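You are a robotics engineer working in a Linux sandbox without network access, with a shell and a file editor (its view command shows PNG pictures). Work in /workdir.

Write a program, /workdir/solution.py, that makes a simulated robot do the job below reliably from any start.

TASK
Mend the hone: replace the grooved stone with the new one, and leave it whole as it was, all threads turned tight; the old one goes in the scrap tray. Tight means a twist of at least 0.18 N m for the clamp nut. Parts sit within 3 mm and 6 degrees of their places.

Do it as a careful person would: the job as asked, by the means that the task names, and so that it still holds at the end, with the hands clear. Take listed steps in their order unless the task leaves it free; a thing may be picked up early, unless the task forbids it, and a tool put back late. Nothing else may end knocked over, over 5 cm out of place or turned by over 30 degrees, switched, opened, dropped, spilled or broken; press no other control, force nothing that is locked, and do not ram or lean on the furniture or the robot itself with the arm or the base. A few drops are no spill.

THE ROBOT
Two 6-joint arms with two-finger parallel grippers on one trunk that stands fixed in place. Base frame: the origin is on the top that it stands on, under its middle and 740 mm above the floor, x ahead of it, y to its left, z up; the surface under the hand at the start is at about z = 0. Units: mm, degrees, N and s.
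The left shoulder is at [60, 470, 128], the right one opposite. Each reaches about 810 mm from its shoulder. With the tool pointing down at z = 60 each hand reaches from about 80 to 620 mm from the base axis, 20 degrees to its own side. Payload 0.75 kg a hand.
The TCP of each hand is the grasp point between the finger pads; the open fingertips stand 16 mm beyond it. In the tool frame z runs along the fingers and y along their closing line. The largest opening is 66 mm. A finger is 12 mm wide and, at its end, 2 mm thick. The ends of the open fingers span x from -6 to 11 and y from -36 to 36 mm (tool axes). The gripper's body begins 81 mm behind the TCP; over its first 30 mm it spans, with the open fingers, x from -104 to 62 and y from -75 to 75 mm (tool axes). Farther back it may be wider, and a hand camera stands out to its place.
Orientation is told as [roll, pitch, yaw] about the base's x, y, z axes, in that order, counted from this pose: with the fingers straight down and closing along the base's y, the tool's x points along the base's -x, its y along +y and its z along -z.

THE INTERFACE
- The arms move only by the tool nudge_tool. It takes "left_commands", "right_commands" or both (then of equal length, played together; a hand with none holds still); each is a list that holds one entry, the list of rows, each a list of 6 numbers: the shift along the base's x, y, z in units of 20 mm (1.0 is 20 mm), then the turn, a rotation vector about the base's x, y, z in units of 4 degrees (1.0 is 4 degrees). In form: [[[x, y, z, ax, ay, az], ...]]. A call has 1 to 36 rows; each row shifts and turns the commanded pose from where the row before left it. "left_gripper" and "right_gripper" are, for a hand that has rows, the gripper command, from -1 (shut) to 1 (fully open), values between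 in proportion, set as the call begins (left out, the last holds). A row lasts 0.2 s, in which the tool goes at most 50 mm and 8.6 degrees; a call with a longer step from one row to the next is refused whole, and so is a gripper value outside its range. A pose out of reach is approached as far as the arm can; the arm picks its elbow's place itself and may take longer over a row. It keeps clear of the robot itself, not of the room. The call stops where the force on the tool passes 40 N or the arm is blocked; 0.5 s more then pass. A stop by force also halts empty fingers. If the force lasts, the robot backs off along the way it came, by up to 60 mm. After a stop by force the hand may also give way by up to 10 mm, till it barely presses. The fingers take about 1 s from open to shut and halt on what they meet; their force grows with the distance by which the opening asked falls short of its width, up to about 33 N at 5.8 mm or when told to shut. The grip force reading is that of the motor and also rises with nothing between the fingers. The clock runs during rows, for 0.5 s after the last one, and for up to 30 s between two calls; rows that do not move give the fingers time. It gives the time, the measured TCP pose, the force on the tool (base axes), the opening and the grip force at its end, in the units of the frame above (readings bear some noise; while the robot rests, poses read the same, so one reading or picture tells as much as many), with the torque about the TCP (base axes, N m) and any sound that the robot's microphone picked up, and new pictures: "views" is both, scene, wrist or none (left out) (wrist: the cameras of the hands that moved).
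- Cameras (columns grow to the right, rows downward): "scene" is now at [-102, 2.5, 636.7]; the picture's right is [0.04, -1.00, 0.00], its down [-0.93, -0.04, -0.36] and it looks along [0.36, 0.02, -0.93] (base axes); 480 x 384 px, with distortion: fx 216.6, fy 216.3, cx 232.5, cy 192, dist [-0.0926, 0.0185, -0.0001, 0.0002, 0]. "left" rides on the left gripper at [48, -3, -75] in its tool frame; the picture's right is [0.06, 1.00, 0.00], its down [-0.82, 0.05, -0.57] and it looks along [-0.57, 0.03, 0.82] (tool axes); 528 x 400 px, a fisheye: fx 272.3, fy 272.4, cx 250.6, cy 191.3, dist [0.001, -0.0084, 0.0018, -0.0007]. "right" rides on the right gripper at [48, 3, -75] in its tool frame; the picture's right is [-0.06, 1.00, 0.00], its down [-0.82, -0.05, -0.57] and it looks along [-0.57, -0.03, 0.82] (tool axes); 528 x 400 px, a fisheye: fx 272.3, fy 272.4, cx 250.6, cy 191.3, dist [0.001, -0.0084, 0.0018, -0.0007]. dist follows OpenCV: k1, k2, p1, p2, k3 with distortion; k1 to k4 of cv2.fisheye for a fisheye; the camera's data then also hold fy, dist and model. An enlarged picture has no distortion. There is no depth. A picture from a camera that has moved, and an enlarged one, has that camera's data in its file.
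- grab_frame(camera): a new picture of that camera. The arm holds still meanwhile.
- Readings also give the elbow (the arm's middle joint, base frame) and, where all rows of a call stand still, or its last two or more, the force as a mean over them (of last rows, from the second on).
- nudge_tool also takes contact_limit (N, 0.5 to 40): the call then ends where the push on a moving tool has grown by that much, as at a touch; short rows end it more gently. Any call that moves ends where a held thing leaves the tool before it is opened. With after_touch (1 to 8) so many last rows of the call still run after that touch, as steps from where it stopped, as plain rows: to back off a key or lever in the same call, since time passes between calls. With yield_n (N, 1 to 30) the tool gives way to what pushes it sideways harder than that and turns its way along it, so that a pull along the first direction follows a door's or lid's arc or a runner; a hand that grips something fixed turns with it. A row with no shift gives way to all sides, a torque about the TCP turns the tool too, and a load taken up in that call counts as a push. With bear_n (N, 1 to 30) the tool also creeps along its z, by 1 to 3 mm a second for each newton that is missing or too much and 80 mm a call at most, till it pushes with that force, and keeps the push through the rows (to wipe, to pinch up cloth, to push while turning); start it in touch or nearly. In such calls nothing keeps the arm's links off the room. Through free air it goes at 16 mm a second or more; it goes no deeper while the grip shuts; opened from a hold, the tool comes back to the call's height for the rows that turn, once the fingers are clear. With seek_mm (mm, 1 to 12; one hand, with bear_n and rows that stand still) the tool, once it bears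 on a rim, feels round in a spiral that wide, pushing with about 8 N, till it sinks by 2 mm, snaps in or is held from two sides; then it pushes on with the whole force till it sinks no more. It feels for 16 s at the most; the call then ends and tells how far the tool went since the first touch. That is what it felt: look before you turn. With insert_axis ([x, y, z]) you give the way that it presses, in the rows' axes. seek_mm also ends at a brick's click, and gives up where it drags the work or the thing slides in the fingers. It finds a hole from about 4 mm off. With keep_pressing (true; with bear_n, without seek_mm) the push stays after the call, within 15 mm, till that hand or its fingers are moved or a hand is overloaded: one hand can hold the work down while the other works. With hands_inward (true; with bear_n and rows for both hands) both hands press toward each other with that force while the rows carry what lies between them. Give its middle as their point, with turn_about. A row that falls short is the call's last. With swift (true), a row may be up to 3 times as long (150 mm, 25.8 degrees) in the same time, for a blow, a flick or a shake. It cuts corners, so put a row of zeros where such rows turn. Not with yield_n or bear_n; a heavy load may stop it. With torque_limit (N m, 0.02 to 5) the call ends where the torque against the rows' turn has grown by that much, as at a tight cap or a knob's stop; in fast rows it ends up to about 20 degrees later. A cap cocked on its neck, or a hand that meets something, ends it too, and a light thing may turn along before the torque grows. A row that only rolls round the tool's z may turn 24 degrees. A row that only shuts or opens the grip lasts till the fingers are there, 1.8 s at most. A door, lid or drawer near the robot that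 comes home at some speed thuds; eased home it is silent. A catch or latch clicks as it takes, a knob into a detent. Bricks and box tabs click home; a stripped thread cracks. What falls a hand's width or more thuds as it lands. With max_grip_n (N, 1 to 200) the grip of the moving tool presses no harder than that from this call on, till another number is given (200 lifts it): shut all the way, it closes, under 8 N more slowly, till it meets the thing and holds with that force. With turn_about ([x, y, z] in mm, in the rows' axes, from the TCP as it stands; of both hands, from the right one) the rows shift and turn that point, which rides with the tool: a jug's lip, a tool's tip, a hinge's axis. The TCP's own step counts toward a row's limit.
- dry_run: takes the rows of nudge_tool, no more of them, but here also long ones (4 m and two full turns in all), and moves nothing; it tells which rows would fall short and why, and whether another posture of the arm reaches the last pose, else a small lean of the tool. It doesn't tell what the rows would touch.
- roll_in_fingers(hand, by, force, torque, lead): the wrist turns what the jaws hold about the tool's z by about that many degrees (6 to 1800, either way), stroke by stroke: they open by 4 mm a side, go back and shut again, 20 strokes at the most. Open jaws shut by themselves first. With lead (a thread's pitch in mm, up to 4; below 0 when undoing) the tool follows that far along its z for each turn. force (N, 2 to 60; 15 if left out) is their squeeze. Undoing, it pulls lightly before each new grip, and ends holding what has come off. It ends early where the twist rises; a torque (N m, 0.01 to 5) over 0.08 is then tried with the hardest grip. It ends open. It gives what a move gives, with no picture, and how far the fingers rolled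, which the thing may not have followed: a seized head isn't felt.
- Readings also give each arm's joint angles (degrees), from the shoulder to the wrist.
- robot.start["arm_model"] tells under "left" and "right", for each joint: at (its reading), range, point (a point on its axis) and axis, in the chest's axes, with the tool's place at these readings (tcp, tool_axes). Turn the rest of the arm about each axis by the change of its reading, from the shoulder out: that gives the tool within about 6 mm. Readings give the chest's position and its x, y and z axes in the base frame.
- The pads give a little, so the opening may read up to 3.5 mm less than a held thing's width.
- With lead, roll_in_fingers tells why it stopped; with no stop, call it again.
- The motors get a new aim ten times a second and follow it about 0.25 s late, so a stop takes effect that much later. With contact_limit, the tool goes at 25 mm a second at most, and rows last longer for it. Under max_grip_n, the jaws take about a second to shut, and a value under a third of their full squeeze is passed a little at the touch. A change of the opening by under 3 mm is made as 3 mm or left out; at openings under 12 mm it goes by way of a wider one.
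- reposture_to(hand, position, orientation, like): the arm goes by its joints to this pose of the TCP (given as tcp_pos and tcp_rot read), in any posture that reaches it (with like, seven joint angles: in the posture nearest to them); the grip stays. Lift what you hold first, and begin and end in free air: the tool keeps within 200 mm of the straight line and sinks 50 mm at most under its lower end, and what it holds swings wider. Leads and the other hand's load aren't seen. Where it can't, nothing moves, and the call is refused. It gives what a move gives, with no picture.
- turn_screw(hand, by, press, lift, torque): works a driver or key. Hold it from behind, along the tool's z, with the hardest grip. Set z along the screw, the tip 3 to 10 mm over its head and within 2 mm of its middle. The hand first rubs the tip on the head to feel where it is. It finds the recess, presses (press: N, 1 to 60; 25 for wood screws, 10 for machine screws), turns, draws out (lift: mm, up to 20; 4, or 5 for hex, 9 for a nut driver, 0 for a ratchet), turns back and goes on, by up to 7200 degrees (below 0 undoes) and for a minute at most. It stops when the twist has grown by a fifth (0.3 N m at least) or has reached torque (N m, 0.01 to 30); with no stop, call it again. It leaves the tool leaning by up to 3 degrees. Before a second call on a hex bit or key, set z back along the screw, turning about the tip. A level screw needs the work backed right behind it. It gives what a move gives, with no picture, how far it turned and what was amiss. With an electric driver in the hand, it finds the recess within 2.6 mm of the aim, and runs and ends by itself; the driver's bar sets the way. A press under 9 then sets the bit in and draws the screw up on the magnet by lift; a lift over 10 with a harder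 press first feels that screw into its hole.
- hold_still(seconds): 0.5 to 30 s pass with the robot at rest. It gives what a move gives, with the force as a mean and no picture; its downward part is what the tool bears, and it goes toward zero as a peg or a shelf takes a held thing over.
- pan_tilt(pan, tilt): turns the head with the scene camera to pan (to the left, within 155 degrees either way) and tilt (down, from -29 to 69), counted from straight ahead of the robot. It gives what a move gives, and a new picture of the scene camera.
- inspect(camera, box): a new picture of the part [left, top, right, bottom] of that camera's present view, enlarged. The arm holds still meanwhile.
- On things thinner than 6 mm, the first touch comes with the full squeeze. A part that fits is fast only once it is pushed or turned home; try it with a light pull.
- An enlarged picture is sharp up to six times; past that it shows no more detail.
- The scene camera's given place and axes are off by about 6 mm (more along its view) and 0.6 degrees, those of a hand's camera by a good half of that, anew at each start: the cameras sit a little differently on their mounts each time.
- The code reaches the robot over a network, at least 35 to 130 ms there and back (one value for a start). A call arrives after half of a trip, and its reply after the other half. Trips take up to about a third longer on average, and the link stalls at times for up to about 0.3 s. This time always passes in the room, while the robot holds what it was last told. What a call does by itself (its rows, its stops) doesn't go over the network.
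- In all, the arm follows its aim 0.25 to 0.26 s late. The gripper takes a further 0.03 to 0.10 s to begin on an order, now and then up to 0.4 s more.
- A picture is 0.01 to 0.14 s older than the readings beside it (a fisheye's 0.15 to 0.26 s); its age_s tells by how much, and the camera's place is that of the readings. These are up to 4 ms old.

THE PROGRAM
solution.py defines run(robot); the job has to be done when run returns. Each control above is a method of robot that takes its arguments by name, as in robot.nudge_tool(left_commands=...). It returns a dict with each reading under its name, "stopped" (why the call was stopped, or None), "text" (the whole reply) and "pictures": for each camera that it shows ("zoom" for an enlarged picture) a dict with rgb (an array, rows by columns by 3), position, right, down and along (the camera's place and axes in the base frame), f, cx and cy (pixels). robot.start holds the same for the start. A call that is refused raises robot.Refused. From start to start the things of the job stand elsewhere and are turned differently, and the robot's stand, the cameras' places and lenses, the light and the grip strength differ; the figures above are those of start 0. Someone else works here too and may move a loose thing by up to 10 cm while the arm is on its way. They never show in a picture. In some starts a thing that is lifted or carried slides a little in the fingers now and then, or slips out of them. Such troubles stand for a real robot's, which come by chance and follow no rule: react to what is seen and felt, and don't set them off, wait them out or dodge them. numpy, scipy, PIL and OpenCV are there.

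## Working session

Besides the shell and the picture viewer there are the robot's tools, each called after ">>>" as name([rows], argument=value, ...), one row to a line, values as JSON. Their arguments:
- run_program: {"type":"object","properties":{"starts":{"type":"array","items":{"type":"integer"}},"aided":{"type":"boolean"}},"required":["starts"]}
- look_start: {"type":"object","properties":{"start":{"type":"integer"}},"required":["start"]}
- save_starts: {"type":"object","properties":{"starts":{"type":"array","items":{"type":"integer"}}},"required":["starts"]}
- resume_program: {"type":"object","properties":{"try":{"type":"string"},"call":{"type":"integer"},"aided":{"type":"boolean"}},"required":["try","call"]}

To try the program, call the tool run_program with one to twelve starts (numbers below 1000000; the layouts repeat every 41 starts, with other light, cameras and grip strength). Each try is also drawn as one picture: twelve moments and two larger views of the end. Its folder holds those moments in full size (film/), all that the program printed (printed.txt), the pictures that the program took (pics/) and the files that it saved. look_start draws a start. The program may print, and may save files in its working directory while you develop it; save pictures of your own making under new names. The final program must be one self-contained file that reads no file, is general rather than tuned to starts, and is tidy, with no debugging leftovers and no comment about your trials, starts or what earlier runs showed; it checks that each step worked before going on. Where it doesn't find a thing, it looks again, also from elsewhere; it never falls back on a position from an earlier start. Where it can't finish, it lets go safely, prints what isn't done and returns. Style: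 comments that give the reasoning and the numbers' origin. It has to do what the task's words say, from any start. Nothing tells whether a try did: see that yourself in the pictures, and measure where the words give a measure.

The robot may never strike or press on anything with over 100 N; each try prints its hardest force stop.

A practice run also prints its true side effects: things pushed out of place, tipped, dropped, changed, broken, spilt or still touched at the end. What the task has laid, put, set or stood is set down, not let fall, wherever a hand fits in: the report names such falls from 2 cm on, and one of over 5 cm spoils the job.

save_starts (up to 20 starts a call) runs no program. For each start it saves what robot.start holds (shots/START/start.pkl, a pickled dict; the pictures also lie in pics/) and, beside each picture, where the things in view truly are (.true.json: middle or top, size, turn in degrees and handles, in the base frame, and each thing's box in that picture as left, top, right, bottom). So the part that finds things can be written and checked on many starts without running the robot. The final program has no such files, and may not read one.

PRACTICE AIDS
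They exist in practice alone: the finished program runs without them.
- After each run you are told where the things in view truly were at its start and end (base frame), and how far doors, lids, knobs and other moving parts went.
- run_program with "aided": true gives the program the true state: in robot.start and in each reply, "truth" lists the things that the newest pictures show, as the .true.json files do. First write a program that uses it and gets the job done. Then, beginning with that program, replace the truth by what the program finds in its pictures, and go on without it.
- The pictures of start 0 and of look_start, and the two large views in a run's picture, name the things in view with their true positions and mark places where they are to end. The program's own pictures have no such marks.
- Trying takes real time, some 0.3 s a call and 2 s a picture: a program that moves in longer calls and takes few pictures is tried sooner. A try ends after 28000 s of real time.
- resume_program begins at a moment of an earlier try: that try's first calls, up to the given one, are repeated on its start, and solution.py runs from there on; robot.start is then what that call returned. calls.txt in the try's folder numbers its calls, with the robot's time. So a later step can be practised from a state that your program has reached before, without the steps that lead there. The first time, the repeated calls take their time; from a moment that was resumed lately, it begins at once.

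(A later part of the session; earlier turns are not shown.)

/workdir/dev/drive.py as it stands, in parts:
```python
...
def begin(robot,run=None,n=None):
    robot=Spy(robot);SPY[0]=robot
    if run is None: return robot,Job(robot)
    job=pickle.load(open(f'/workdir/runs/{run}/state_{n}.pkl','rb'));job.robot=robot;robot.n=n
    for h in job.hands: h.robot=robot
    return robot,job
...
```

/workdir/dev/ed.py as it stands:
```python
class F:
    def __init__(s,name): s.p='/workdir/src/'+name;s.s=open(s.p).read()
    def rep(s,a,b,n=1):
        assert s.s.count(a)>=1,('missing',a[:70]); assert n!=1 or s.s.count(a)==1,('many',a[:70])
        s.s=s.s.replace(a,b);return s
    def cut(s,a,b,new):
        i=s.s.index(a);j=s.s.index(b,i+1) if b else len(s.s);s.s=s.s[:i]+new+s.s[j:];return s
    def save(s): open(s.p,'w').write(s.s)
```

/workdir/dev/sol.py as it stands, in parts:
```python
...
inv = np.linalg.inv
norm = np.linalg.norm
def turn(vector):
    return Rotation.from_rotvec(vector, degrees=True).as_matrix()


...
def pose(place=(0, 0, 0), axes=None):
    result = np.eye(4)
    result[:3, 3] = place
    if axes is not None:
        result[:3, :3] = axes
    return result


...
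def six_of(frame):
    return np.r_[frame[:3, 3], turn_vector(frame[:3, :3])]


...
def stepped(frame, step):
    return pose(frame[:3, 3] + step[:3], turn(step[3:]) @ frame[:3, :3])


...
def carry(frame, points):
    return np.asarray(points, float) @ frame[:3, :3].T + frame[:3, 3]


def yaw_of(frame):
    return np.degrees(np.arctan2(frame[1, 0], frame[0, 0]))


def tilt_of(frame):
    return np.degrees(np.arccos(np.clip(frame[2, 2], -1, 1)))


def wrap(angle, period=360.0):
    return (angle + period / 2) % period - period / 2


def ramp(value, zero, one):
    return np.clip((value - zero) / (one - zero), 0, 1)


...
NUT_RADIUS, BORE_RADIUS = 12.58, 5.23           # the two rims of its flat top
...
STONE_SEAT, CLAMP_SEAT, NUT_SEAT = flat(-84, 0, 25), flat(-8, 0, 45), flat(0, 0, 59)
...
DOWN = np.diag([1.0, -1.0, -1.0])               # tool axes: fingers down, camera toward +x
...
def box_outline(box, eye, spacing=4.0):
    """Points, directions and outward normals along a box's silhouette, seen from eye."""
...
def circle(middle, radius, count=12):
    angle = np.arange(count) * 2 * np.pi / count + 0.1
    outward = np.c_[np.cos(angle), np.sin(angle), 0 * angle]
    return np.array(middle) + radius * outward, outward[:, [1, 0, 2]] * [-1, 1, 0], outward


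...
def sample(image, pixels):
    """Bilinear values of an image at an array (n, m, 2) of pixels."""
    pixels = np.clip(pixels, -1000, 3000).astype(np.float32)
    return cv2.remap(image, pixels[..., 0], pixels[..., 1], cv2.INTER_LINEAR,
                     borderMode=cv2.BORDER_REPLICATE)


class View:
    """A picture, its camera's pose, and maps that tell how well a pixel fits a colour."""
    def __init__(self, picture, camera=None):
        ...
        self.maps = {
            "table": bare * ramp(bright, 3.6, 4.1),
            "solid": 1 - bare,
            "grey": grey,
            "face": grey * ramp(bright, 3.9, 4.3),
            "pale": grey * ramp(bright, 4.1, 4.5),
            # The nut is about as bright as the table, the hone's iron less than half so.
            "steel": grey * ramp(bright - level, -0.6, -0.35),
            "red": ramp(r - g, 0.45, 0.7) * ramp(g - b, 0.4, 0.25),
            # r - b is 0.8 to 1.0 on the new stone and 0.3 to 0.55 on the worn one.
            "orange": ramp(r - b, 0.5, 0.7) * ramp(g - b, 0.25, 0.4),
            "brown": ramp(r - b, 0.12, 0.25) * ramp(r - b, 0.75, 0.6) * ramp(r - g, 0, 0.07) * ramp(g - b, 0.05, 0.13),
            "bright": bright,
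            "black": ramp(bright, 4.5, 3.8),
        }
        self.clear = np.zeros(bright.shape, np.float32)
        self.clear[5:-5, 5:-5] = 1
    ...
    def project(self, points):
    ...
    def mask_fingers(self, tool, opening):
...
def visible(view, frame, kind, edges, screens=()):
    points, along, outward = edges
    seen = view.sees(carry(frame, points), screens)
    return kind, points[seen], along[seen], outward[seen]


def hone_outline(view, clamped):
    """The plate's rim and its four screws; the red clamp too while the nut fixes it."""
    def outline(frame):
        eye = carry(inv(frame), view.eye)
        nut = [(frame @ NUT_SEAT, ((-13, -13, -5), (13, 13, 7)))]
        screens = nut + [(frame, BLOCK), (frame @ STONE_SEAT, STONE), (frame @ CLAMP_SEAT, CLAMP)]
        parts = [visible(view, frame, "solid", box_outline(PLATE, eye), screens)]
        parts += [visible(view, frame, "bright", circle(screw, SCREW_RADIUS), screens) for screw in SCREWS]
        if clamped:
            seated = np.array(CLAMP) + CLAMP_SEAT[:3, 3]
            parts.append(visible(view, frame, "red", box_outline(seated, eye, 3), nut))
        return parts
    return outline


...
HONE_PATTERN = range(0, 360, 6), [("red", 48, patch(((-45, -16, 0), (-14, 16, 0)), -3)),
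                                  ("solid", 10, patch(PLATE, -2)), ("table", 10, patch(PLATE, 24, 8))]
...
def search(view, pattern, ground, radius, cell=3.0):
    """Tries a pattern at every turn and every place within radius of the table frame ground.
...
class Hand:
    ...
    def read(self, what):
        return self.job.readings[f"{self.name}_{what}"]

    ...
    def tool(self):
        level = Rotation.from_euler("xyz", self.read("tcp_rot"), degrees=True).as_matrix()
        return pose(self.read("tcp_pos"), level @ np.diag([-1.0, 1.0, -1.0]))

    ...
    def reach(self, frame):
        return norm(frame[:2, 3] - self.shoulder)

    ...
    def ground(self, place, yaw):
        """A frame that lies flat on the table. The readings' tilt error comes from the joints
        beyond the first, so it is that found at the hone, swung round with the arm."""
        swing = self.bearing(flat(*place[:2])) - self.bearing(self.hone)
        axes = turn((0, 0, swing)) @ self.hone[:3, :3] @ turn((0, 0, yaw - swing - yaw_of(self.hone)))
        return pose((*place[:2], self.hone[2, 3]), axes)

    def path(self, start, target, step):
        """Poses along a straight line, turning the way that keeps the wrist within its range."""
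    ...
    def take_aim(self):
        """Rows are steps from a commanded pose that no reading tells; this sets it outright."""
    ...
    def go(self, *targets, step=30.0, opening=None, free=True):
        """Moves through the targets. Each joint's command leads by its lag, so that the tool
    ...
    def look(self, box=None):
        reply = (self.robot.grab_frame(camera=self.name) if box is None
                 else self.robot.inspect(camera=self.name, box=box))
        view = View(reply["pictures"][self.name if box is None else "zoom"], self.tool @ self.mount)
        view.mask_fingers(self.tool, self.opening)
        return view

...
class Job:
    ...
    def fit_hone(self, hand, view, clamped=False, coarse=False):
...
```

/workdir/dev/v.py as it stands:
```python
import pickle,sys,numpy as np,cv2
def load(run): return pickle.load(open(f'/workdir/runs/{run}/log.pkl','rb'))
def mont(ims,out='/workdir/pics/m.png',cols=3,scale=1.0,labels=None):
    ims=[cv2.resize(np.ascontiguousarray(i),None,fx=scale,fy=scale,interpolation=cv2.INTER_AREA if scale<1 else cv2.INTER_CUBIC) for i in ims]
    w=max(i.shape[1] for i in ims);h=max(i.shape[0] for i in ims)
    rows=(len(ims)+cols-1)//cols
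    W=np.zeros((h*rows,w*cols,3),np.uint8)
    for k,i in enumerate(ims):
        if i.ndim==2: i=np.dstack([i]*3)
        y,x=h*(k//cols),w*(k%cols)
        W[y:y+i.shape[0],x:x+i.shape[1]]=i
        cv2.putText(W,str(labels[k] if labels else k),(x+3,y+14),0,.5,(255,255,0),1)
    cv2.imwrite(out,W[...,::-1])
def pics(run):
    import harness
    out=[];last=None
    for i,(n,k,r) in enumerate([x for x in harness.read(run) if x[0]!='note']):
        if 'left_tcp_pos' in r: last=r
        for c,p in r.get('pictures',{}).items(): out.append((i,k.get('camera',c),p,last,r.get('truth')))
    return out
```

View /workdir/pics/m.png

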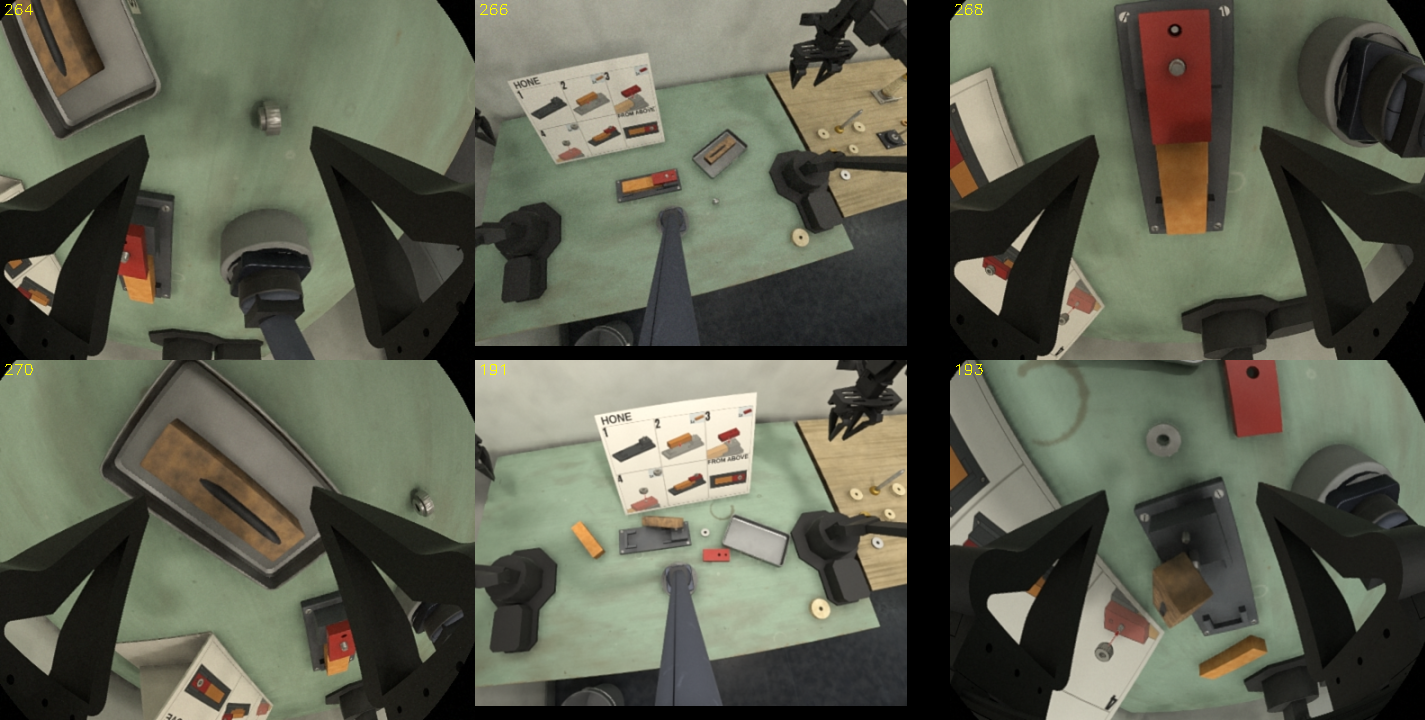

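```bash
cd /workdir/dev && cat > e1.py <<'EOF'
from ed import F
f=F('30_view.py')
f.rep('''"red": ramp(r - g, 0.45, 0.7) * ramp(g - b, 0.4, 0.25),''','''"red": ramp(r - g, 0.45, 0.7) * ramp(g - b - (r - g) / 2, 0.1, -0.05),''')
f.rep('''            parts.append(visible(view, frame, "red", box_outline(seated, eye, 3), nut))
''','''            parts.append(visible(view, frame, "red", box_outline(seated, eye, 3), nut))
            parts.append(visible(view, frame, "steel", circle(NUT_SEAT[:3, 3] + [0, 0, 7], NUT_RADIUS, 32)))
''')
f.rep('the red clamp too while the nut fixes it.','the red clamp and the nut too while they are fixed.')
f.save()
EOF
python3 e1.py && cd .. && sh build.sh && cd dev && cat > honereg.py <<'EOF'
# replays the first hone fits of recorded runs; prints the steps between consecutive looks
import sys,glob,pickle
from v import *
from sol import *
import harness
for d in sorted(glob.glob('/workdir/runs/04[0-9]_start*')+glob.glob('/workdir/runs/039_start*')):
    run=d.split('/')[-1]
    f=[s for s in glob.glob(d+'/state_*.pkl')]
    job=pickle.load(open(min(f,key=lambda s:int(s.split('_')[-1][:-4])),'rb'))
    P=[p for p in pics(run) if 8<p[0]<27 and p[1] in('left','right')]
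    out=[]
    for h in (job.far,job.near):
        Q=[p for p in P if p[1]==h.name][1:(5 if h is job.far else 4)]
        old=h.hone;h.hone=job.hone
        for k,p in enumerate(Q):
            job.readings=p[3];v=View(p[2],h.tool@h.mount);v.mask_fingers(h.tool,h.opening)
            if k==0: h.hone=search(v,HONE_PATTERN,h.hone,60)[0]
            b=h.hone;ok=job.fit_hone(h,v,True,k==0)
            if k: out.append(six_of(inv(b)@h.hone)[0].round(1) if ok else 'X')
        out.append(six_of(inv(old)@h.hone).round(1)[[0,1,2,4]])
    print(run,*out)
EOF
python3 honereg.py
cat > ../solution.py <<'EOF'
import sys; sys.path.insert(0,'/workdir/dev')
from drive import *
def run(robot):
    robot,job=begin(robot,'040_start117',244);robot.n=264;job.readings=robot.start
    h=job.near;h.take_aim()
    c=np.array([35,-149,13.])
    for yaw,z,dx in ((90,115,25),(130,115,25),(170,115,25),(50,115,25),(10,115,25),(90,60,0),(135,60,0),(180,60,0),(20,60,0)):
        h.go(h.ground(c,yaw+180)@pose((dx,0,z),DOWN))
        v=h.look();u=v.project(c);r=v.lens['f']*32/norm(v.eye-c)
        h.look([int(x) for x in np.r_[u-r,u+r]])
    save(job)
EOF
```

```text
039_start0 0.7 1.2 0.1 [ 0.2 -0.   0.5 -0.3] -0.3 0.6 [-0.  0. -0.  0.]
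039_start14 0.1 -0.2 0.0 [ 0.2 -0.   0.6 -0.3] -0.2 0.7 [0. 0. 0. 0.]
039_start21 1.9 1.1 1.3 [ 0.2  0.   0.3 -0.1] -1.8 0.5 [0. 0. 0. 0.]
039_start23 -0.7 -0.8 -1.0 [ 0.1  0.   0.6 -0.3] -0.5 1.3 [0. 0. 0. 0.]
039_start27 0.4 0.0 0.1 [ 0.3  0.   0.7 -0.4] 0.2 -0.5 [0. 0. 0. 0.]
039_start29 0.9 1.6 0.6 [ 0.2 -0.   0.5 -0.3] 1.0 0.1 [0. 0. 0. 0.]
040_start105 -1.3 -0.8 -1.0 [-11.8  -0.    0.5  -0.3] -0.2 0.3 [0. 0. 0. 0.]
040_start106 0.8 -0.3 0.9 [ 0.2 -0.   0.6 -0.3] 1.1 1.3 [ 0.   0.   0.1 -0. ]
040_start107 2.6 0.2 1.7 [ 0.2 -0.2  0.9 -0.5] -0.3 -0.1 [ 0. -0. -0.  0.]
040_start111 1.8 0.8 1.3 [ 0.1 -0.   0.6 -0.4] 1.6 0.0 [ 0.   0.   0.1 -0. ]
040_start112 1.4 0.1 0.9 [ 0.2  0.   0.5 -0.3] -0.9 0.1 [ 0.   0.   0.1 -0. ]
040_start116 -0.0 -0.5 0.7 [ 0.2  0.   0.5 -0.3] 0.1 0.2 [ 0.   0.  -0.   0.1]
040_start117 -0.6 -0.4 -0.4 [ 0.2  0.   0.6 -0.4] 0.7 1.2 [ 0.   0.   0.1 -0. ]
040_start118 1.4 0.7 0.5 [ 0.1 -0.   0.5 -0.3] -0.3 0.3 [ 0.   0.   0.1 -0. ]
040_start119 0.9 -0.2 1.8 [ 0.2 -0.   0.7 -0.4] -0.1 -0.1 [0.  0.  0.1 0. ]
040_start120 1.6 2.1 1.5 [ 0.1  0.   0.6 -0.3] 0.3 -0.4 [0.  0.  0.1 0. ]
040_start121 -1.0 -0.6 -1.0 [ 0.1 -0.   0.2 -0.1] -0.8 -1.8 [ 0.   0.   0.1 -0. ]
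040_start122 2.3 0.9 0.5 [ 0.1 -0.   0.5 -0.2] 0.7 -0.2 [0. 0. 0. 0.]
```

>>> resume_program(try="040_start117", call=264, aided=true)

```text
start 117: the program ran to its end; ended at 473 s after 28 calls; force stops 0; side effects: none; picture: runs/041_start117/film.png
truly, at the start (base frame, mm): new stone middle [20.0, 231.0, 13.0], turned 150.0 degrees; stone clamp middle [145.0, -1.0, 45.0], turned -90.0 degrees; clamp nut middle [145.0, -9.0, 59.0], turned -90.0 degrees; grooved stone middle [145.0, 75.0, 25.0], turned -90.0 degrees; tray top [209.0, -215.0, 4.0], turned -61.0 degrees; honing leaflet middle [401.0, 183.0, 133.0], turned -90.0 degrees; scrap tray middle [209.0, -215.0, 13.0], turned -61.0 degrees
truly, at the end (base frame, mm): new stone middle [145.0, 76.0, 25.0], turned 90.0 degrees; stone clamp middle [145.0, -1.0, 45.0], turned -90.0 degrees; clamp nut middle [39.0, -149.0, 13.0], turned 107.0 degrees; grooved stone middle [217.0, -216.0, 17.0], turned -61.0 degrees; tray top [209.0, -215.0, 4.0], turned -61.0 degrees; scrap tray middle [209.0, -215.0, 13.0], turned -61.0 degrees; largest rawhide disc middle [-135.0, -380.0, 7.0], turned -79.0 degrees; honing leaflet middle [401.0, 183.0, 133.0], turned -90.0 degrees
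```

```bash
cd /workdir/dev; cat > t.py <<'EOF'
from v import *
P=[p for p in pics('041_start117') if p[0] and p[2]['f']>500]
mont([cv2.resize(p[2]['rgb'],(400,400)) for p in P],labels=[p[0] for p in P],scale=0.7,cols=5)
print(P[0][2]['rgb'].shape,P[0][2]['f'])
EOF
python3 t.py
```

```text
(528, 528, 3) 1415.9
```

View /workdir/pics/m.png

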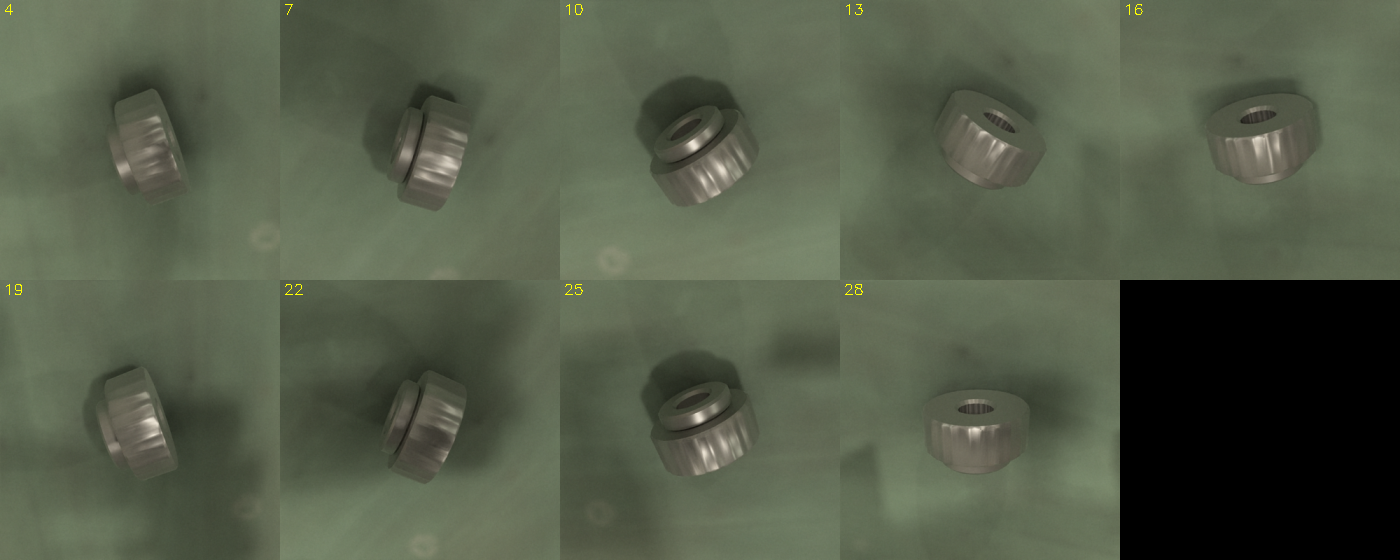

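```bash
cd /workdir/dev; cat > nutm.py <<'EOF'
from sol import *
import time
from scipy.optimize import minimize
NUT_SOLIDS=[(-3.0,7.0,13.0),(-7.0,-3.0,9.0)]
NUT_EDGES=[(7,12.58),(7,5.23),(-3,12.7),(-7,8.7),(-7,5.23)]
def nut_contour(eye):
    points,along=(np.vstack(p) for p in zip(*(circle((0,0,z),r,int(5*r))[:2] for z,r in NUT_EDGES)))
    ray=eye-points
    seen=np.ones(len(points),bool)
    nearest=-(points*ray)[:,:2].sum(1)/(ray[:,:2]**2).sum(1)
    for low,high,radius in NUT_SOLIDS:
        enter,leave=np.clip(np.sort((np.array([[low+0.1],[high-0.1]])-points[:,2])/ray[:,2],axis=0),0,1)
        seen&=(enter==leave)|(norm((points+np.clip(nearest,enter,leave)[:,None]*ray)[:,:2],axis=1)>radius-0.6)
    return points[seen],along[seen]
def grain(view,blur):
    image=cv2.GaussianBlur(np.log(view.image+8),(0,0),blur)
    dx,dy=np.gradient(image,axis=1)*blur,np.gradient(image,axis=0)*blur
    out=np.dstack([(dy*dy-dx*dx).sum(2),(-2*dx*dy).sum(2)])/((dx*dx+dy*dy).sum(2)+C0)[...,None]
    return (out*view.clear[...,None]).astype(np.float32)
C0=0.02**2
def strokes(view,frame):
    points,along=nut_contour(carry(inv(frame),view.eye))
    at=view.project(carry(frame,points));t=view.project(carry(frame,points+0.1*along))-at
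    length=norm(t,axis=1)+1e-9
    return at,np.c_[t[:,0]**2-t[:,1]**2,2*t[:,0]*t[:,1]]/length[:,None]/length.sum()
def score(view,g,frame):
    at,w=strokes(view,frame);return (sample(g,at[None])[0]*w).sum()
def axes_of(d):
    c=np.cross((0,0,1),d);return turn(c/(norm(c)+1e-9)*np.degrees(np.arccos(d[2]))) if d[2]>-0.999 else turn((180,0,0))
def match(view,ground,centre,heights,verbose=False):
    lens=view.lens;R=view.camera[:3,:3]
    def ray(px): return R@[(px[0]-lens['cx'])/lens['f'],(px[1]-lens['cy'])/lens['f'],1]
    up=ground[:3,2]
    def at_height(px,h): r=ray(px);return view.eye+r*((h-(view.eye-ground[:3,3])@up)/(r@up))
    mid=np.array(view.image.shape[1::-1])/2
    ppm=lens['f']/((at_height(mid,heights[0])-view.eye)@R[:,2])
    s=min(1,2.0/ppm)
    g=grain(view,max(1,0.3*ppm));small=cv2.resize(cv2.GaussianBlur(g,(0,0),0.3*ppm),None,fx=s,fy=s,interpolation=cv2.INTER_AREA)
    out=[]
    for tilt in range(0,181,15):
        for yaw in np.arange(0,360,15/max(np.sin(np.radians(tilt)),1/24)):
            axes=ground[:3,:3]@turn((0,0,yaw))@turn((0,tilt,0))
            for h in heights:
                h=h+7*abs(np.cos(np.radians(tilt)))+13*np.sin(np.radians(tilt))*0.95
                at,w=strokes(view,pose(at_height(mid,h),axes))
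                cells=np.rint((at-mid)*s).astype(int);half=np.abs(cells).max()
                k=np.zeros((2*half+1,2*half+1,2),np.float32);np.add.at(k,(cells[:,1]+half,cells[:,0]+half),w)
                r=cv2.matchTemplate(small,k,cv2.TM_CCORR);_,m,_,loc=cv2.minMaxLoc(r)
                out.append((m,pose(at_height((np.array(loc)+half+0.5)/s-0.5,h),axes)))
    out.sort(key=lambda x:-x[0])
    res=[]
    for m,f in out[:6]:
        best=score(view,g,f)
        r0=(f[:3,3]-view.eye)/norm(f[:3,3]-view.eye)
        moves=[np.r_[0.5*R[:,0],0,0,0],np.r_[0.5*R[:,1],0,0,0],np.r_[3*r0,0,0,0],np.r_[0,0,0,5*f[:3,0]],np.r_[0,0,0,5*f[:3,1]]]
        for size in (1,1,1,1,.5,.5,.5,.25,.25):
            for mv in moves:
                for sg in (size,-size):
                    t=stepped(f,sg*mv);v=score(view,g,t)
                    if v>best: best,f=v,t
        res.append((best,f,m))
    res.sort(key=lambda x:-x[0])
    return res,out
def draw(view,f):
    im=view.lens['rgb'].copy()
    for u in strokes(view,f)[0]: cv2.circle(im,tuple(int(round(x)) for x in u),1,(255,255,0),-1)
    return im
EOF
cat > t.py <<'EOF'
from v import *
from nutm import *
import pickle
job=pickle.load(open('/workdir/runs/040_start117/state_244.pkl','rb'));h=job.near
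ims=[]
for p in pics('041_start117'):
    if p[0] and p[2]['f']>500:
        job.readings=p[3];v=View(p[2],h.tool@h.mount);g=h.ground(np.array([35,-149]),0)
        t=time.time();res,out=match(v,g,None,[0,12])
        f=inv(g)@res[0][1];a=f[:3,2]
        other=max(m for m,ff in out if ff[:3,2]@res[0][1][:3,2]<0.7)
        print(p[0],'%.1fs'%(time.time()-t),'%.2f coarse %.2f other %.2f'%(res[0][0],out[0][0],other),f[:3,3].round(1),'tilt %.0f az %.0f'%(tilt_of(f),np.degrees(np.arctan2(a[1],a[0]))),(View(p[2]).camera[:3,2]@v.camera[:3,2]).round(4))
        ims.append(draw(v,res[0][1])[100:430,100:430])
mont(ims,cols=5,scale=0.85)
EOF
python3 t.py
```

```text
4 1.0s 0.59 coarse 0.49 other 0.49 [-1.5 -2.8 20.5] tilt 90 az -165 1.0
7 0.9s 0.67 coarse 0.45 other 0.39 [-1.4  0.3 15.8] tilt 90 az -160 1.0
10 0.9s 0.82 coarse 0.57 other 0.47 [-1.2  1.1 14.3] tilt 90 az -161 1.0
13 0.9s 0.67 coarse 0.45 other 0.37 [-1.1  1.7 11.8] tilt 90 az -161 1.0
16 0.9s 0.72 coarse 0.48 other 0.39 [-0.   1.2 10.2] tilt 90 az -161 1.0
19 1.0s 0.72 coarse 0.54 other 0.38 [ 0.  -2.9 24.6] tilt 95 az -163 1.0
22 1.0s 0.81 coarse 0.55 other 0.45 [ 1.1 -0.4 13.6] tilt 90 az -162 1.0
25 1.0s 0.80 coarse 0.58 other 0.51 [ 1.1 -0.4 13.6] tilt 90 az -162 1.0
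28 1.0s 0.69 coarse 0.43 other 0.34 [ 1.5 -0.2 12.1] tilt 90 az -162 1.0
```

View /workdir/pics/m.png

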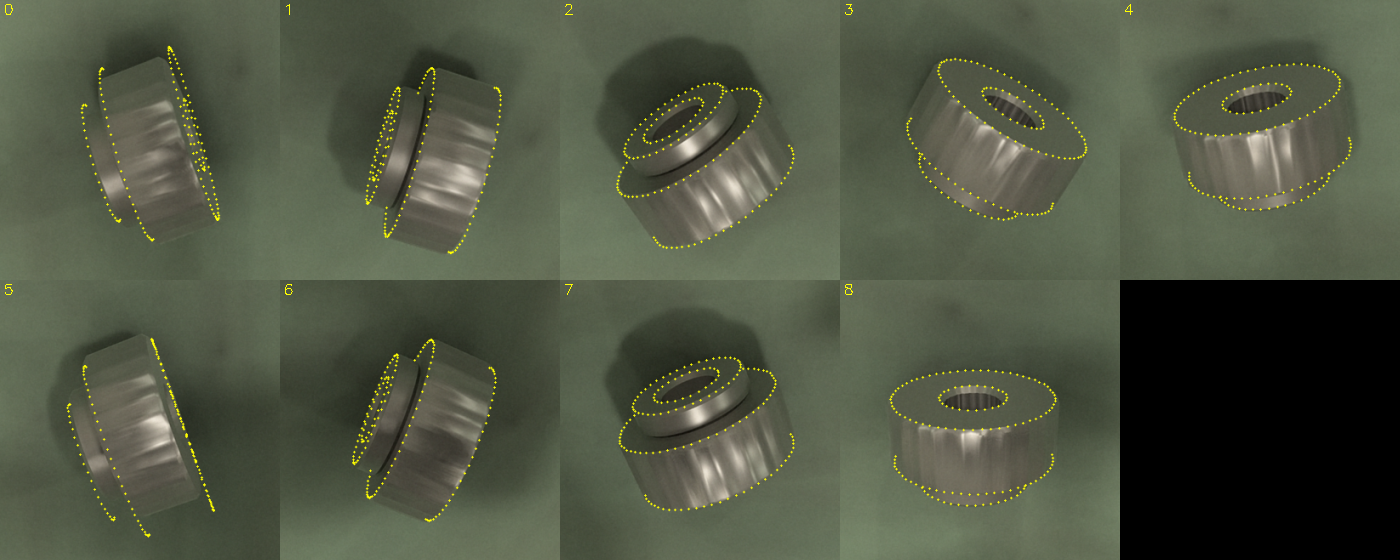

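```bash
cd /workdir/dev; cat > t.py <<'EOF'
from v import *
from sol import *
ims=[]
for run,idx,kind in (('040_start105',(193,197),'brown'),('040_start106',(192,),'orange'),('040_start117',(270,),'brown')):
    for p in pics(run):
        if p[0] in idx:
            v=View(p[2]);ims+=[p[2]['rgb'],(np.dstack([v.maps['orange'],v.maps['brown'],v.maps['red']])*255).astype(np.uint8)]
mont(ims,cols=4,scale=0.68)
EOF
python3 t.py
```

```text
(no output)
```

View /workdir/pics/m.png

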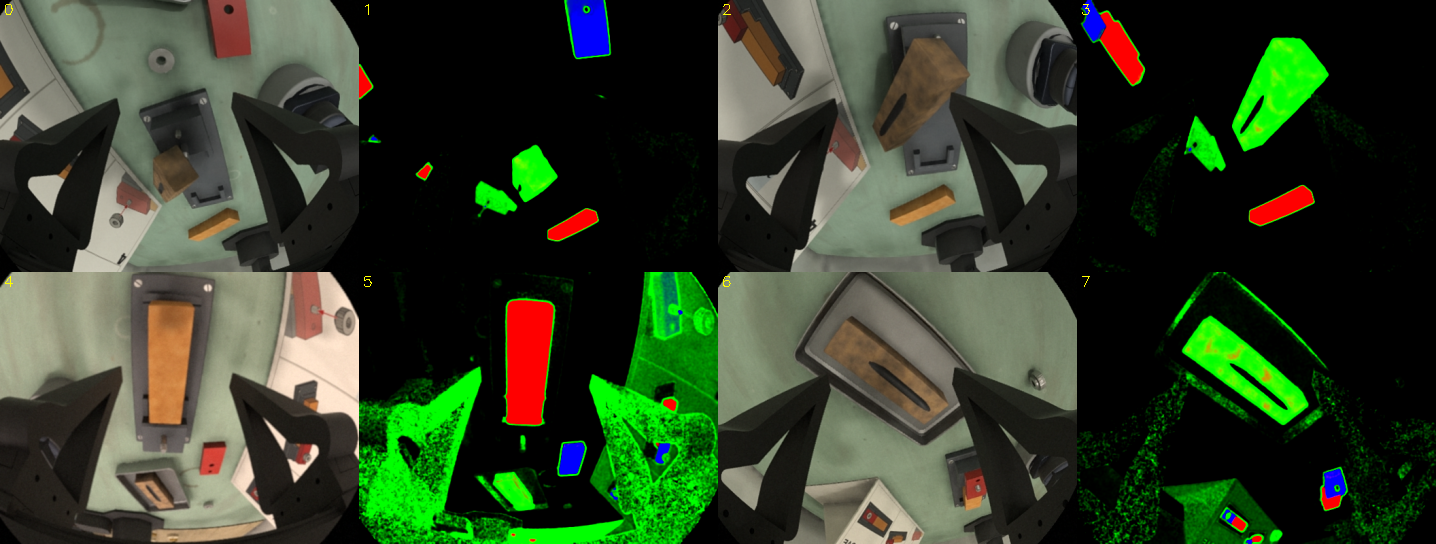

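```bash
cd /workdir/dev; cat > t.py <<'EOF'
from v import *
from sol import *
import glob,pickle
rows=[]
for d in sorted(glob.glob('/workdir/runs/04[0]_start*')+glob.glob('/workdir/runs/03[89]_start*')):
    run=d.split('/')[-1]
    job=pickle.load(open(min(glob.glob(d+'/state_*.pkl'),key=lambda s:int(s.split('_')[-1][:-4])),'rb'))
    P=[p for p in pics(run) if 6<p[0]<27]
    for h in (job.far,job.near,None):
        if h is None: p=P[0];v=View(p[2]);fr=job.hone
        else:
            p=[p for p in P if p[1]==h.name][2];job.readings=p[3];v=View(p[2],h.tool@h.mount);fr=h.hone
        L=np.log(cv2.GaussianBlur(v.image,(0,0),0.8)+8)
        def col(pts):
            c=sample(L,v.project(carry(fr,pts))[None])[0];return np.c_[c[:,0]-c[:,2],c[:,0]-c[:,1],c.mean(1)]
        t=L[v.maps['table']>0.9];t=np.median(np.c_[t[:,0]-t[:,2],t[:,0]-t[:,1],t.mean(1)],0)
        s=col([(x,y,38) for x in range(-110,-60,3) for y in (-12,-10,10,12)])
        pl=col([(x,y,12) for x in range(-100,-60,3) for y in (-33,33)])
        w=L[(L.mean(2)>t[2]+0.15)&(v.maps['table']<0.1)&(v.maps['orange']<0.1)];w=np.median(np.c_[w[:,0]-w[:,2],w[:,0]-w[:,1],w.mean(1)],0) if len(w)>300 else t*np.nan
        o=L[v.maps['orange']>0.9];o=np.median(np.c_[o[:,0]-o[:,2],o[:,0]-o[:,1],o.mean(1)],0) if len(o)>100 else t*np.nan
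        rows.append(np.r_[t,np.percentile(s,10,axis=0)-t,np.percentile(s,90,axis=0)-t,np.median(pl,0)-t,w-t,o-t])
R=np.array(rows);np.set_printoptions(precision=2,suppress=True,linewidth=170)
print('   table(rb,rg,l) | stone p10 | stone p90 | plate | paper | orange')
for q in (0,5,50,95,100): print(np.nanpercentile(R,q,axis=0))
EOF
python3 t.py
```

```text
   table(rb,rg,l) | stone p10 | stone p90 | plate | paper | orange
[-0.08 -0.19  4.68  0.33  0.26 -0.85  0.39  0.29 -0.36 -0.05  0.09 -0.77  0.02  0.11  0.19  0.81  0.42 -0.51]
[-0.07 -0.16  4.83  0.34  0.27 -0.77  0.4   0.29 -0.32 -0.05  0.1  -0.67  0.04  0.12  0.23  0.83  0.44 -0.46]
[ 0.01 -0.12  4.98  0.4   0.3  -0.45  0.48  0.33 -0.18 -0.03  0.11 -0.54  0.06  0.14  0.32  0.88  0.47 -0.29]
[ 0.09 -0.08  5.13  0.42  0.31 -0.17  0.5   0.34 -0.08  0.06  0.15 -0.42  0.07  0.14  0.39  0.91  0.5  -0.11]
[ 0.15 -0.03  5.22  0.43  0.32 -0.14  0.51  0.35 -0.04  0.09  0.16 -0.34  0.07  0.15  0.43  0.94  0.51 -0.08]
```

```bash
cd /workdir/dev; cat > t.py <<'EOF'
from v import *
from sol import *
import glob,pickle,harness
X=[];Y=[];A=[]
for d in sorted(glob.glob('/workdir/runs/04[0]_start*')+glob.glob('/workdir/runs/03[89]_start*')):
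    run=d.split('/')[-1]
    job=pickle.load(open(min(glob.glob(d+'/state_*.pkl'),key=lambda s:int(s.split('_')[-1][:-4])),'rb'))
    P=[p for p in pics(run) if 8<p[0]<27 and p[1] in('left','right')]
    tr=[t for t in harness.read(run)[0][2]['truth'] if t['name']=='clamp nut'] or [t for p in P for t in p[4] if t['name']=='clamp nut']
    for h in (job.far,job.near):
        Q=[p for p in P if p[1]==h.name][1:(5 if h is job.far else 4)]
        h.hone=job.hone;S=[]
        for k,p in enumerate(Q):
            job.readings=p[3];v=View(p[2],h.tool@h.mount);v.mask_fingers(h.tool,h.opening)
            if k==0: h.hone=search(v,HONE_PATTERN,h.hone,60)[0]
            job.fit_hone(h,v,True,k==0);S.append((h.tool,h.hone))
        (T0,H0),(T1,H1)=S[1],S[-1]
        # displacement as read, and as seen against the hone
        dr=T1[:3,3]-T0[:3,3];ds=(inv(H1)@T1)[:3,3]-(inv(H0)@T0)[:3,3]
        ds=turn((0,0,yaw_of(H1)))@ds
        rad=np.r_[(T1[:2,3]-h.shoulder)/h.reach(T1)];B=np.array([rad,[-rad[1],rad[0]]])
        tilt=B@H1[:2,2]; drift=B@(dr-ds)[:2]/dr[2]
        X.append(np.degrees(tilt));Y.append(np.degrees(drift))
        A.append(np.r_[B@(H1[:2,3]-tr[0]['centre'][:2]),H1[2,3],wrap(yaw_of(H1)-tr[0]['yaw'],180)])
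X,Y,A=map(np.array,(X,Y,A))
for k,n in enumerate(('radial','across')):
    s=np.polyfit(X[:,k],Y[:,k],1);print(n,'tilt sd %.1f mean %.1f'%(X[:,k].std(),X[:,k].mean()),'slope,icpt',s.round(2),'resid %.2f'%np.std(Y[:,k]-np.polyval(s,X[:,k])),'| drift rms if read z %.2f, if hone z %.2f'%(np.sqrt((Y[:,k]**2).mean()),np.sqrt(((Y[:,k]-X[:,k])**2).mean())))
    s=np.polyfit(X[:,k],A[:,k],1);print('   offset per deg',s.round(2),'resid %.1f of %.1f'%(np.std(A[:,k]-np.polyval(s,X[:,k])),A[:,k].std()))
print('z',A[:,2].mean(),A[:,2].std(),np.polyfit(X[:,0],A[:,2],1),'yaw sd',A[:,3].std())
EOF
python3 t.py
```

```text
radial tilt sd 1.4 mean -0.6 slope,icpt [ 0.26 -0.02] resid 0.79 | drift rms if read z 0.89, if hone z 1.38
   offset per deg [-4.19 -0.91] resid 2.8 of 6.6
across tilt sd 2.0 mean 0.2 slope,icpt [-0.19  0.1 ] resid 0.44 | drift rms if read z 0.59, if hone z 2.46
   offset per deg [-0.88 -0.07] resid 5.1 of 5.4
z 1.037968112771855 2.6406127917688873 [-1.2   0.36] yaw sd 3.0713072200210227
```

```bash
cd /workdir && wc -l src/*.py && cat build.sh && cat src/00_head.py src/10_geo.py src/20_model.py
```

```text
    4 src/00_head.py
   70 src/10_geo.py
   84 src/20_model.py
  220 src/30_view.py
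  110 src/35_search.py
  257 src/40_hand.py
  669 src/50_job.py
 1414 total
cd /workdir; cat src/*.py > dev/sol.py
import cv2
import numpy as np
from scipy.spatial.transform import Rotation

# ---------------------------------------------------------------- geometry
# A pose is a 4 x 4 matrix; lengths are in mm, angles in degrees.

inv = np.linalg.inv
norm = np.linalg.norm


def turn(vector):
    return Rotation.from_rotvec(vector, degrees=True).as_matrix()


def turn_vector(matrix):
    return Rotation.from_matrix(matrix).as_rotvec(degrees=True)


def pose(place=(0, 0, 0), axes=None):
    result = np.eye(4)
    result[:3, 3] = place
    if axes is not None:
        result[:3, :3] = axes
    return result


def flat(x, y, z=0.0, yaw=0.0):
    """A level pose."""
    return pose((x, y, z), turn((0, 0, yaw)))


def pose_of(six):
    return pose(six[:3], turn(six[3:]))


def six_of(frame):
    return np.r_[frame[:3, 3], turn_vector(frame[:3, :3])]


def gap(target, now):
    """Shift and turn, in base axes, that lead from one pose to another."""
    return np.r_[target[:3, 3] - now[:3, 3], turn_vector(target[:3, :3] @ now[:3, :3].T)]


def stepped(frame, step):
    return pose(frame[:3, 3] + step[:3], turn(step[3:]) @ frame[:3, :3])


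def above(tool, height):
    """The pose so far back along a downward tool's own axis."""
    return tool @ pose((0, 0, -height))


def carry(frame, points):
    return np.asarray(points, float) @ frame[:3, :3].T + frame[:3, 3]


def yaw_of(frame):
    return np.degrees(np.arctan2(frame[1, 0], frame[0, 0]))


def tilt_of(frame):
    return np.degrees(np.arccos(np.clip(frame[2, 2], -1, 1)))


def wrap(angle, period=360.0):
    return (angle + period / 2) % period - period / 2


def ramp(value, zero, one):
    return np.clip((value - zero) / (one - zero), 0, 1)


# ---------------------------------------------------------------- the things
# Sizes are measured from camera pictures. Boxes are (lowest corner, highest corner).
# The hone's frame lies on the table under the stud, x from the stone toward the dowel.
# A loose part's frame lies in its middle, x along its length.

PLATE = ((-179, -40, 0), (41, 40, 12))
BLOCK = ((-19, -25, 12), (31, 25, 38))          # carries the stud and the dowel
SCREWS = [(x, y, 12) for x in (-169.7, 31.5) for y in (-33.3, 33.3)]
SCREW_RADIUS = 3.7
STONE = ((-65, -18, -13), (65, 18, 13))
CLAMP = ((-39, -18, -7), (39, 18, 7))           # its holes lie on the +x side
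NUT = ((-11, -11, -7), (11, 11, 7))             # stands for the round nut in sight tests
NUT_RADIUS, BORE_RADIUS = 12.58, 5.23           # the two rims of its flat top
DOWEL_HOLE = 28.5                               # along the clamp
TRAY = ((-95, -55, -12.5), (95, 55, 12.5))
TRAY_FLOOR = 4.0
TRUNK_RADIUS = 58.0                             # the robot's own foot, at the base's origin
LEAFLET_LEAN = 0.5                              # it leans back by so much per mm of height
STONE_SEAT, CLAMP_SEAT, NUT_SEAT = flat(-84, 0, 25), flat(-8, 0, 45), flat(0, 0, 59)

# A finger's outline as its hand camera sees it (tool frame, y from the pad): the two
# corners of the tip, a point down the pad's edge and a point along the finger's back.
FINGER = np.array([[9.14, 0.22, 15.88], [-0.85, -0.1, 15.07],
                   [-19.44, 5.15, -35.26], [23.25, 33.29, -55.75]])
# The gripper's lowest parts over the fingers form a cross: bracket, camera and finger rail.
GRIPPER_BODY = np.array([[-104, 0, -81], [-70, 0, -81], [-35, 0, -81], [66, 0, -65],
                         [0, 75, -81], [0, 40, -81], [0, -40, -81], [0, -75, -81]])
DOWN = np.diag([1.0, -1.0, -1.0])               # tool axes: fingers down, camera toward +x


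def inside(point, box, margin=0.0):
    """Whether points lie over a box's plan, grown by a margin."""
    plan = np.array(box, float)[:, :2]
    return ((point[..., :2] > plan[0] - margin) & (point[..., :2] < plan[1] + margin)).all(-1)


def box_outline(box, eye, spacing=4.0):
    """Points, directions and outward normals along a box's silhouette, seen from eye."""
    low, high = np.array(box, float)
    points, along, outward = [], [], []
    for a in range(3):
        b, c = (a + 1) % 3, (a + 2) % 3
        for sb, sc in ((-1, -1), (-1, 1), (1, -1), (1, 1)):
            at_b, at_c = (high if sb > 0 else low)[b], (high if sc > 0 else low)[c]
            if (sb * (eye[b] - at_b) > 0) == (sc * (eye[c] - at_c) > 0):
                continue
            count = max(2, int((high[a] - low[a]) / spacing))
            edge = np.zeros((count, 3))
            edge[:, a], edge[:, b], edge[:, c] = np.linspace(low[a] + 2, high[a] - 2, count), at_b, at_c
            points.append(edge)
            along.append(np.tile(np.eye(3)[a], (count, 1)))
            outward.append(np.tile(sb * np.eye(3)[b] + sc * np.eye(3)[c], (count, 1)))
    return np.vstack(points), np.vstack(along), np.vstack(outward)


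def circle(middle, radius, count=12):
    angle = np.arange(count) * 2 * np.pi / count + 0.1
    outward = np.c_[np.cos(angle), np.sin(angle), 0 * angle]
    return np.array(middle) + radius * outward, outward[:, [1, 0, 2]] * [-1, 1, 0], outward


def finger_outline(opening):
    tip, heel, pad, back = FINGER
    points, along, outward = [], [], []
    for mirror in (np.array([1, 1, 1]), np.array([1, -1, 1])):
        for a, b, out, share in ((tip, heel, (0, -1, 0), np.linspace(0.25, 0.75, 5)),
                                 (heel, pad, (-0.3, -1, 0), np.linspace(0.06, 0.75, 14)),
                                 (tip, back, (1, 0.3, 0.5), np.linspace(0.08, 0.75, 12))):
            points.append((a + share[:, None] * (b - a) + [0, opening / 2, 0]) * mirror)
            along.append(np.tile((b - a) / norm(b - a) * mirror, (len(share), 1)))
            outward.append(np.tile(out * mirror, (len(share), 1)))
    return np.vstack(points), np.vstack(along), np.vstack(outward)


def screened(eye, points, frame, box, margin=2.0):
    """Which of the points a box, standing at frame, hides from eye."""
    local = inv(frame)
    eye, ray = carry(local, eye), carry(local, points) - carry(local, eye)
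    ray[np.abs(ray) < 1e-9] = 1e-9
    a, b = (np.array(box[0]) - margin - eye) / ray, (np.array(box[1]) + margin - eye) / ray
    enter, leave = np.minimum(a, b).max(1), np.maximum(a, b).min(1)
    return (enter < leave) & (enter < 1) & (leave > 0)
```

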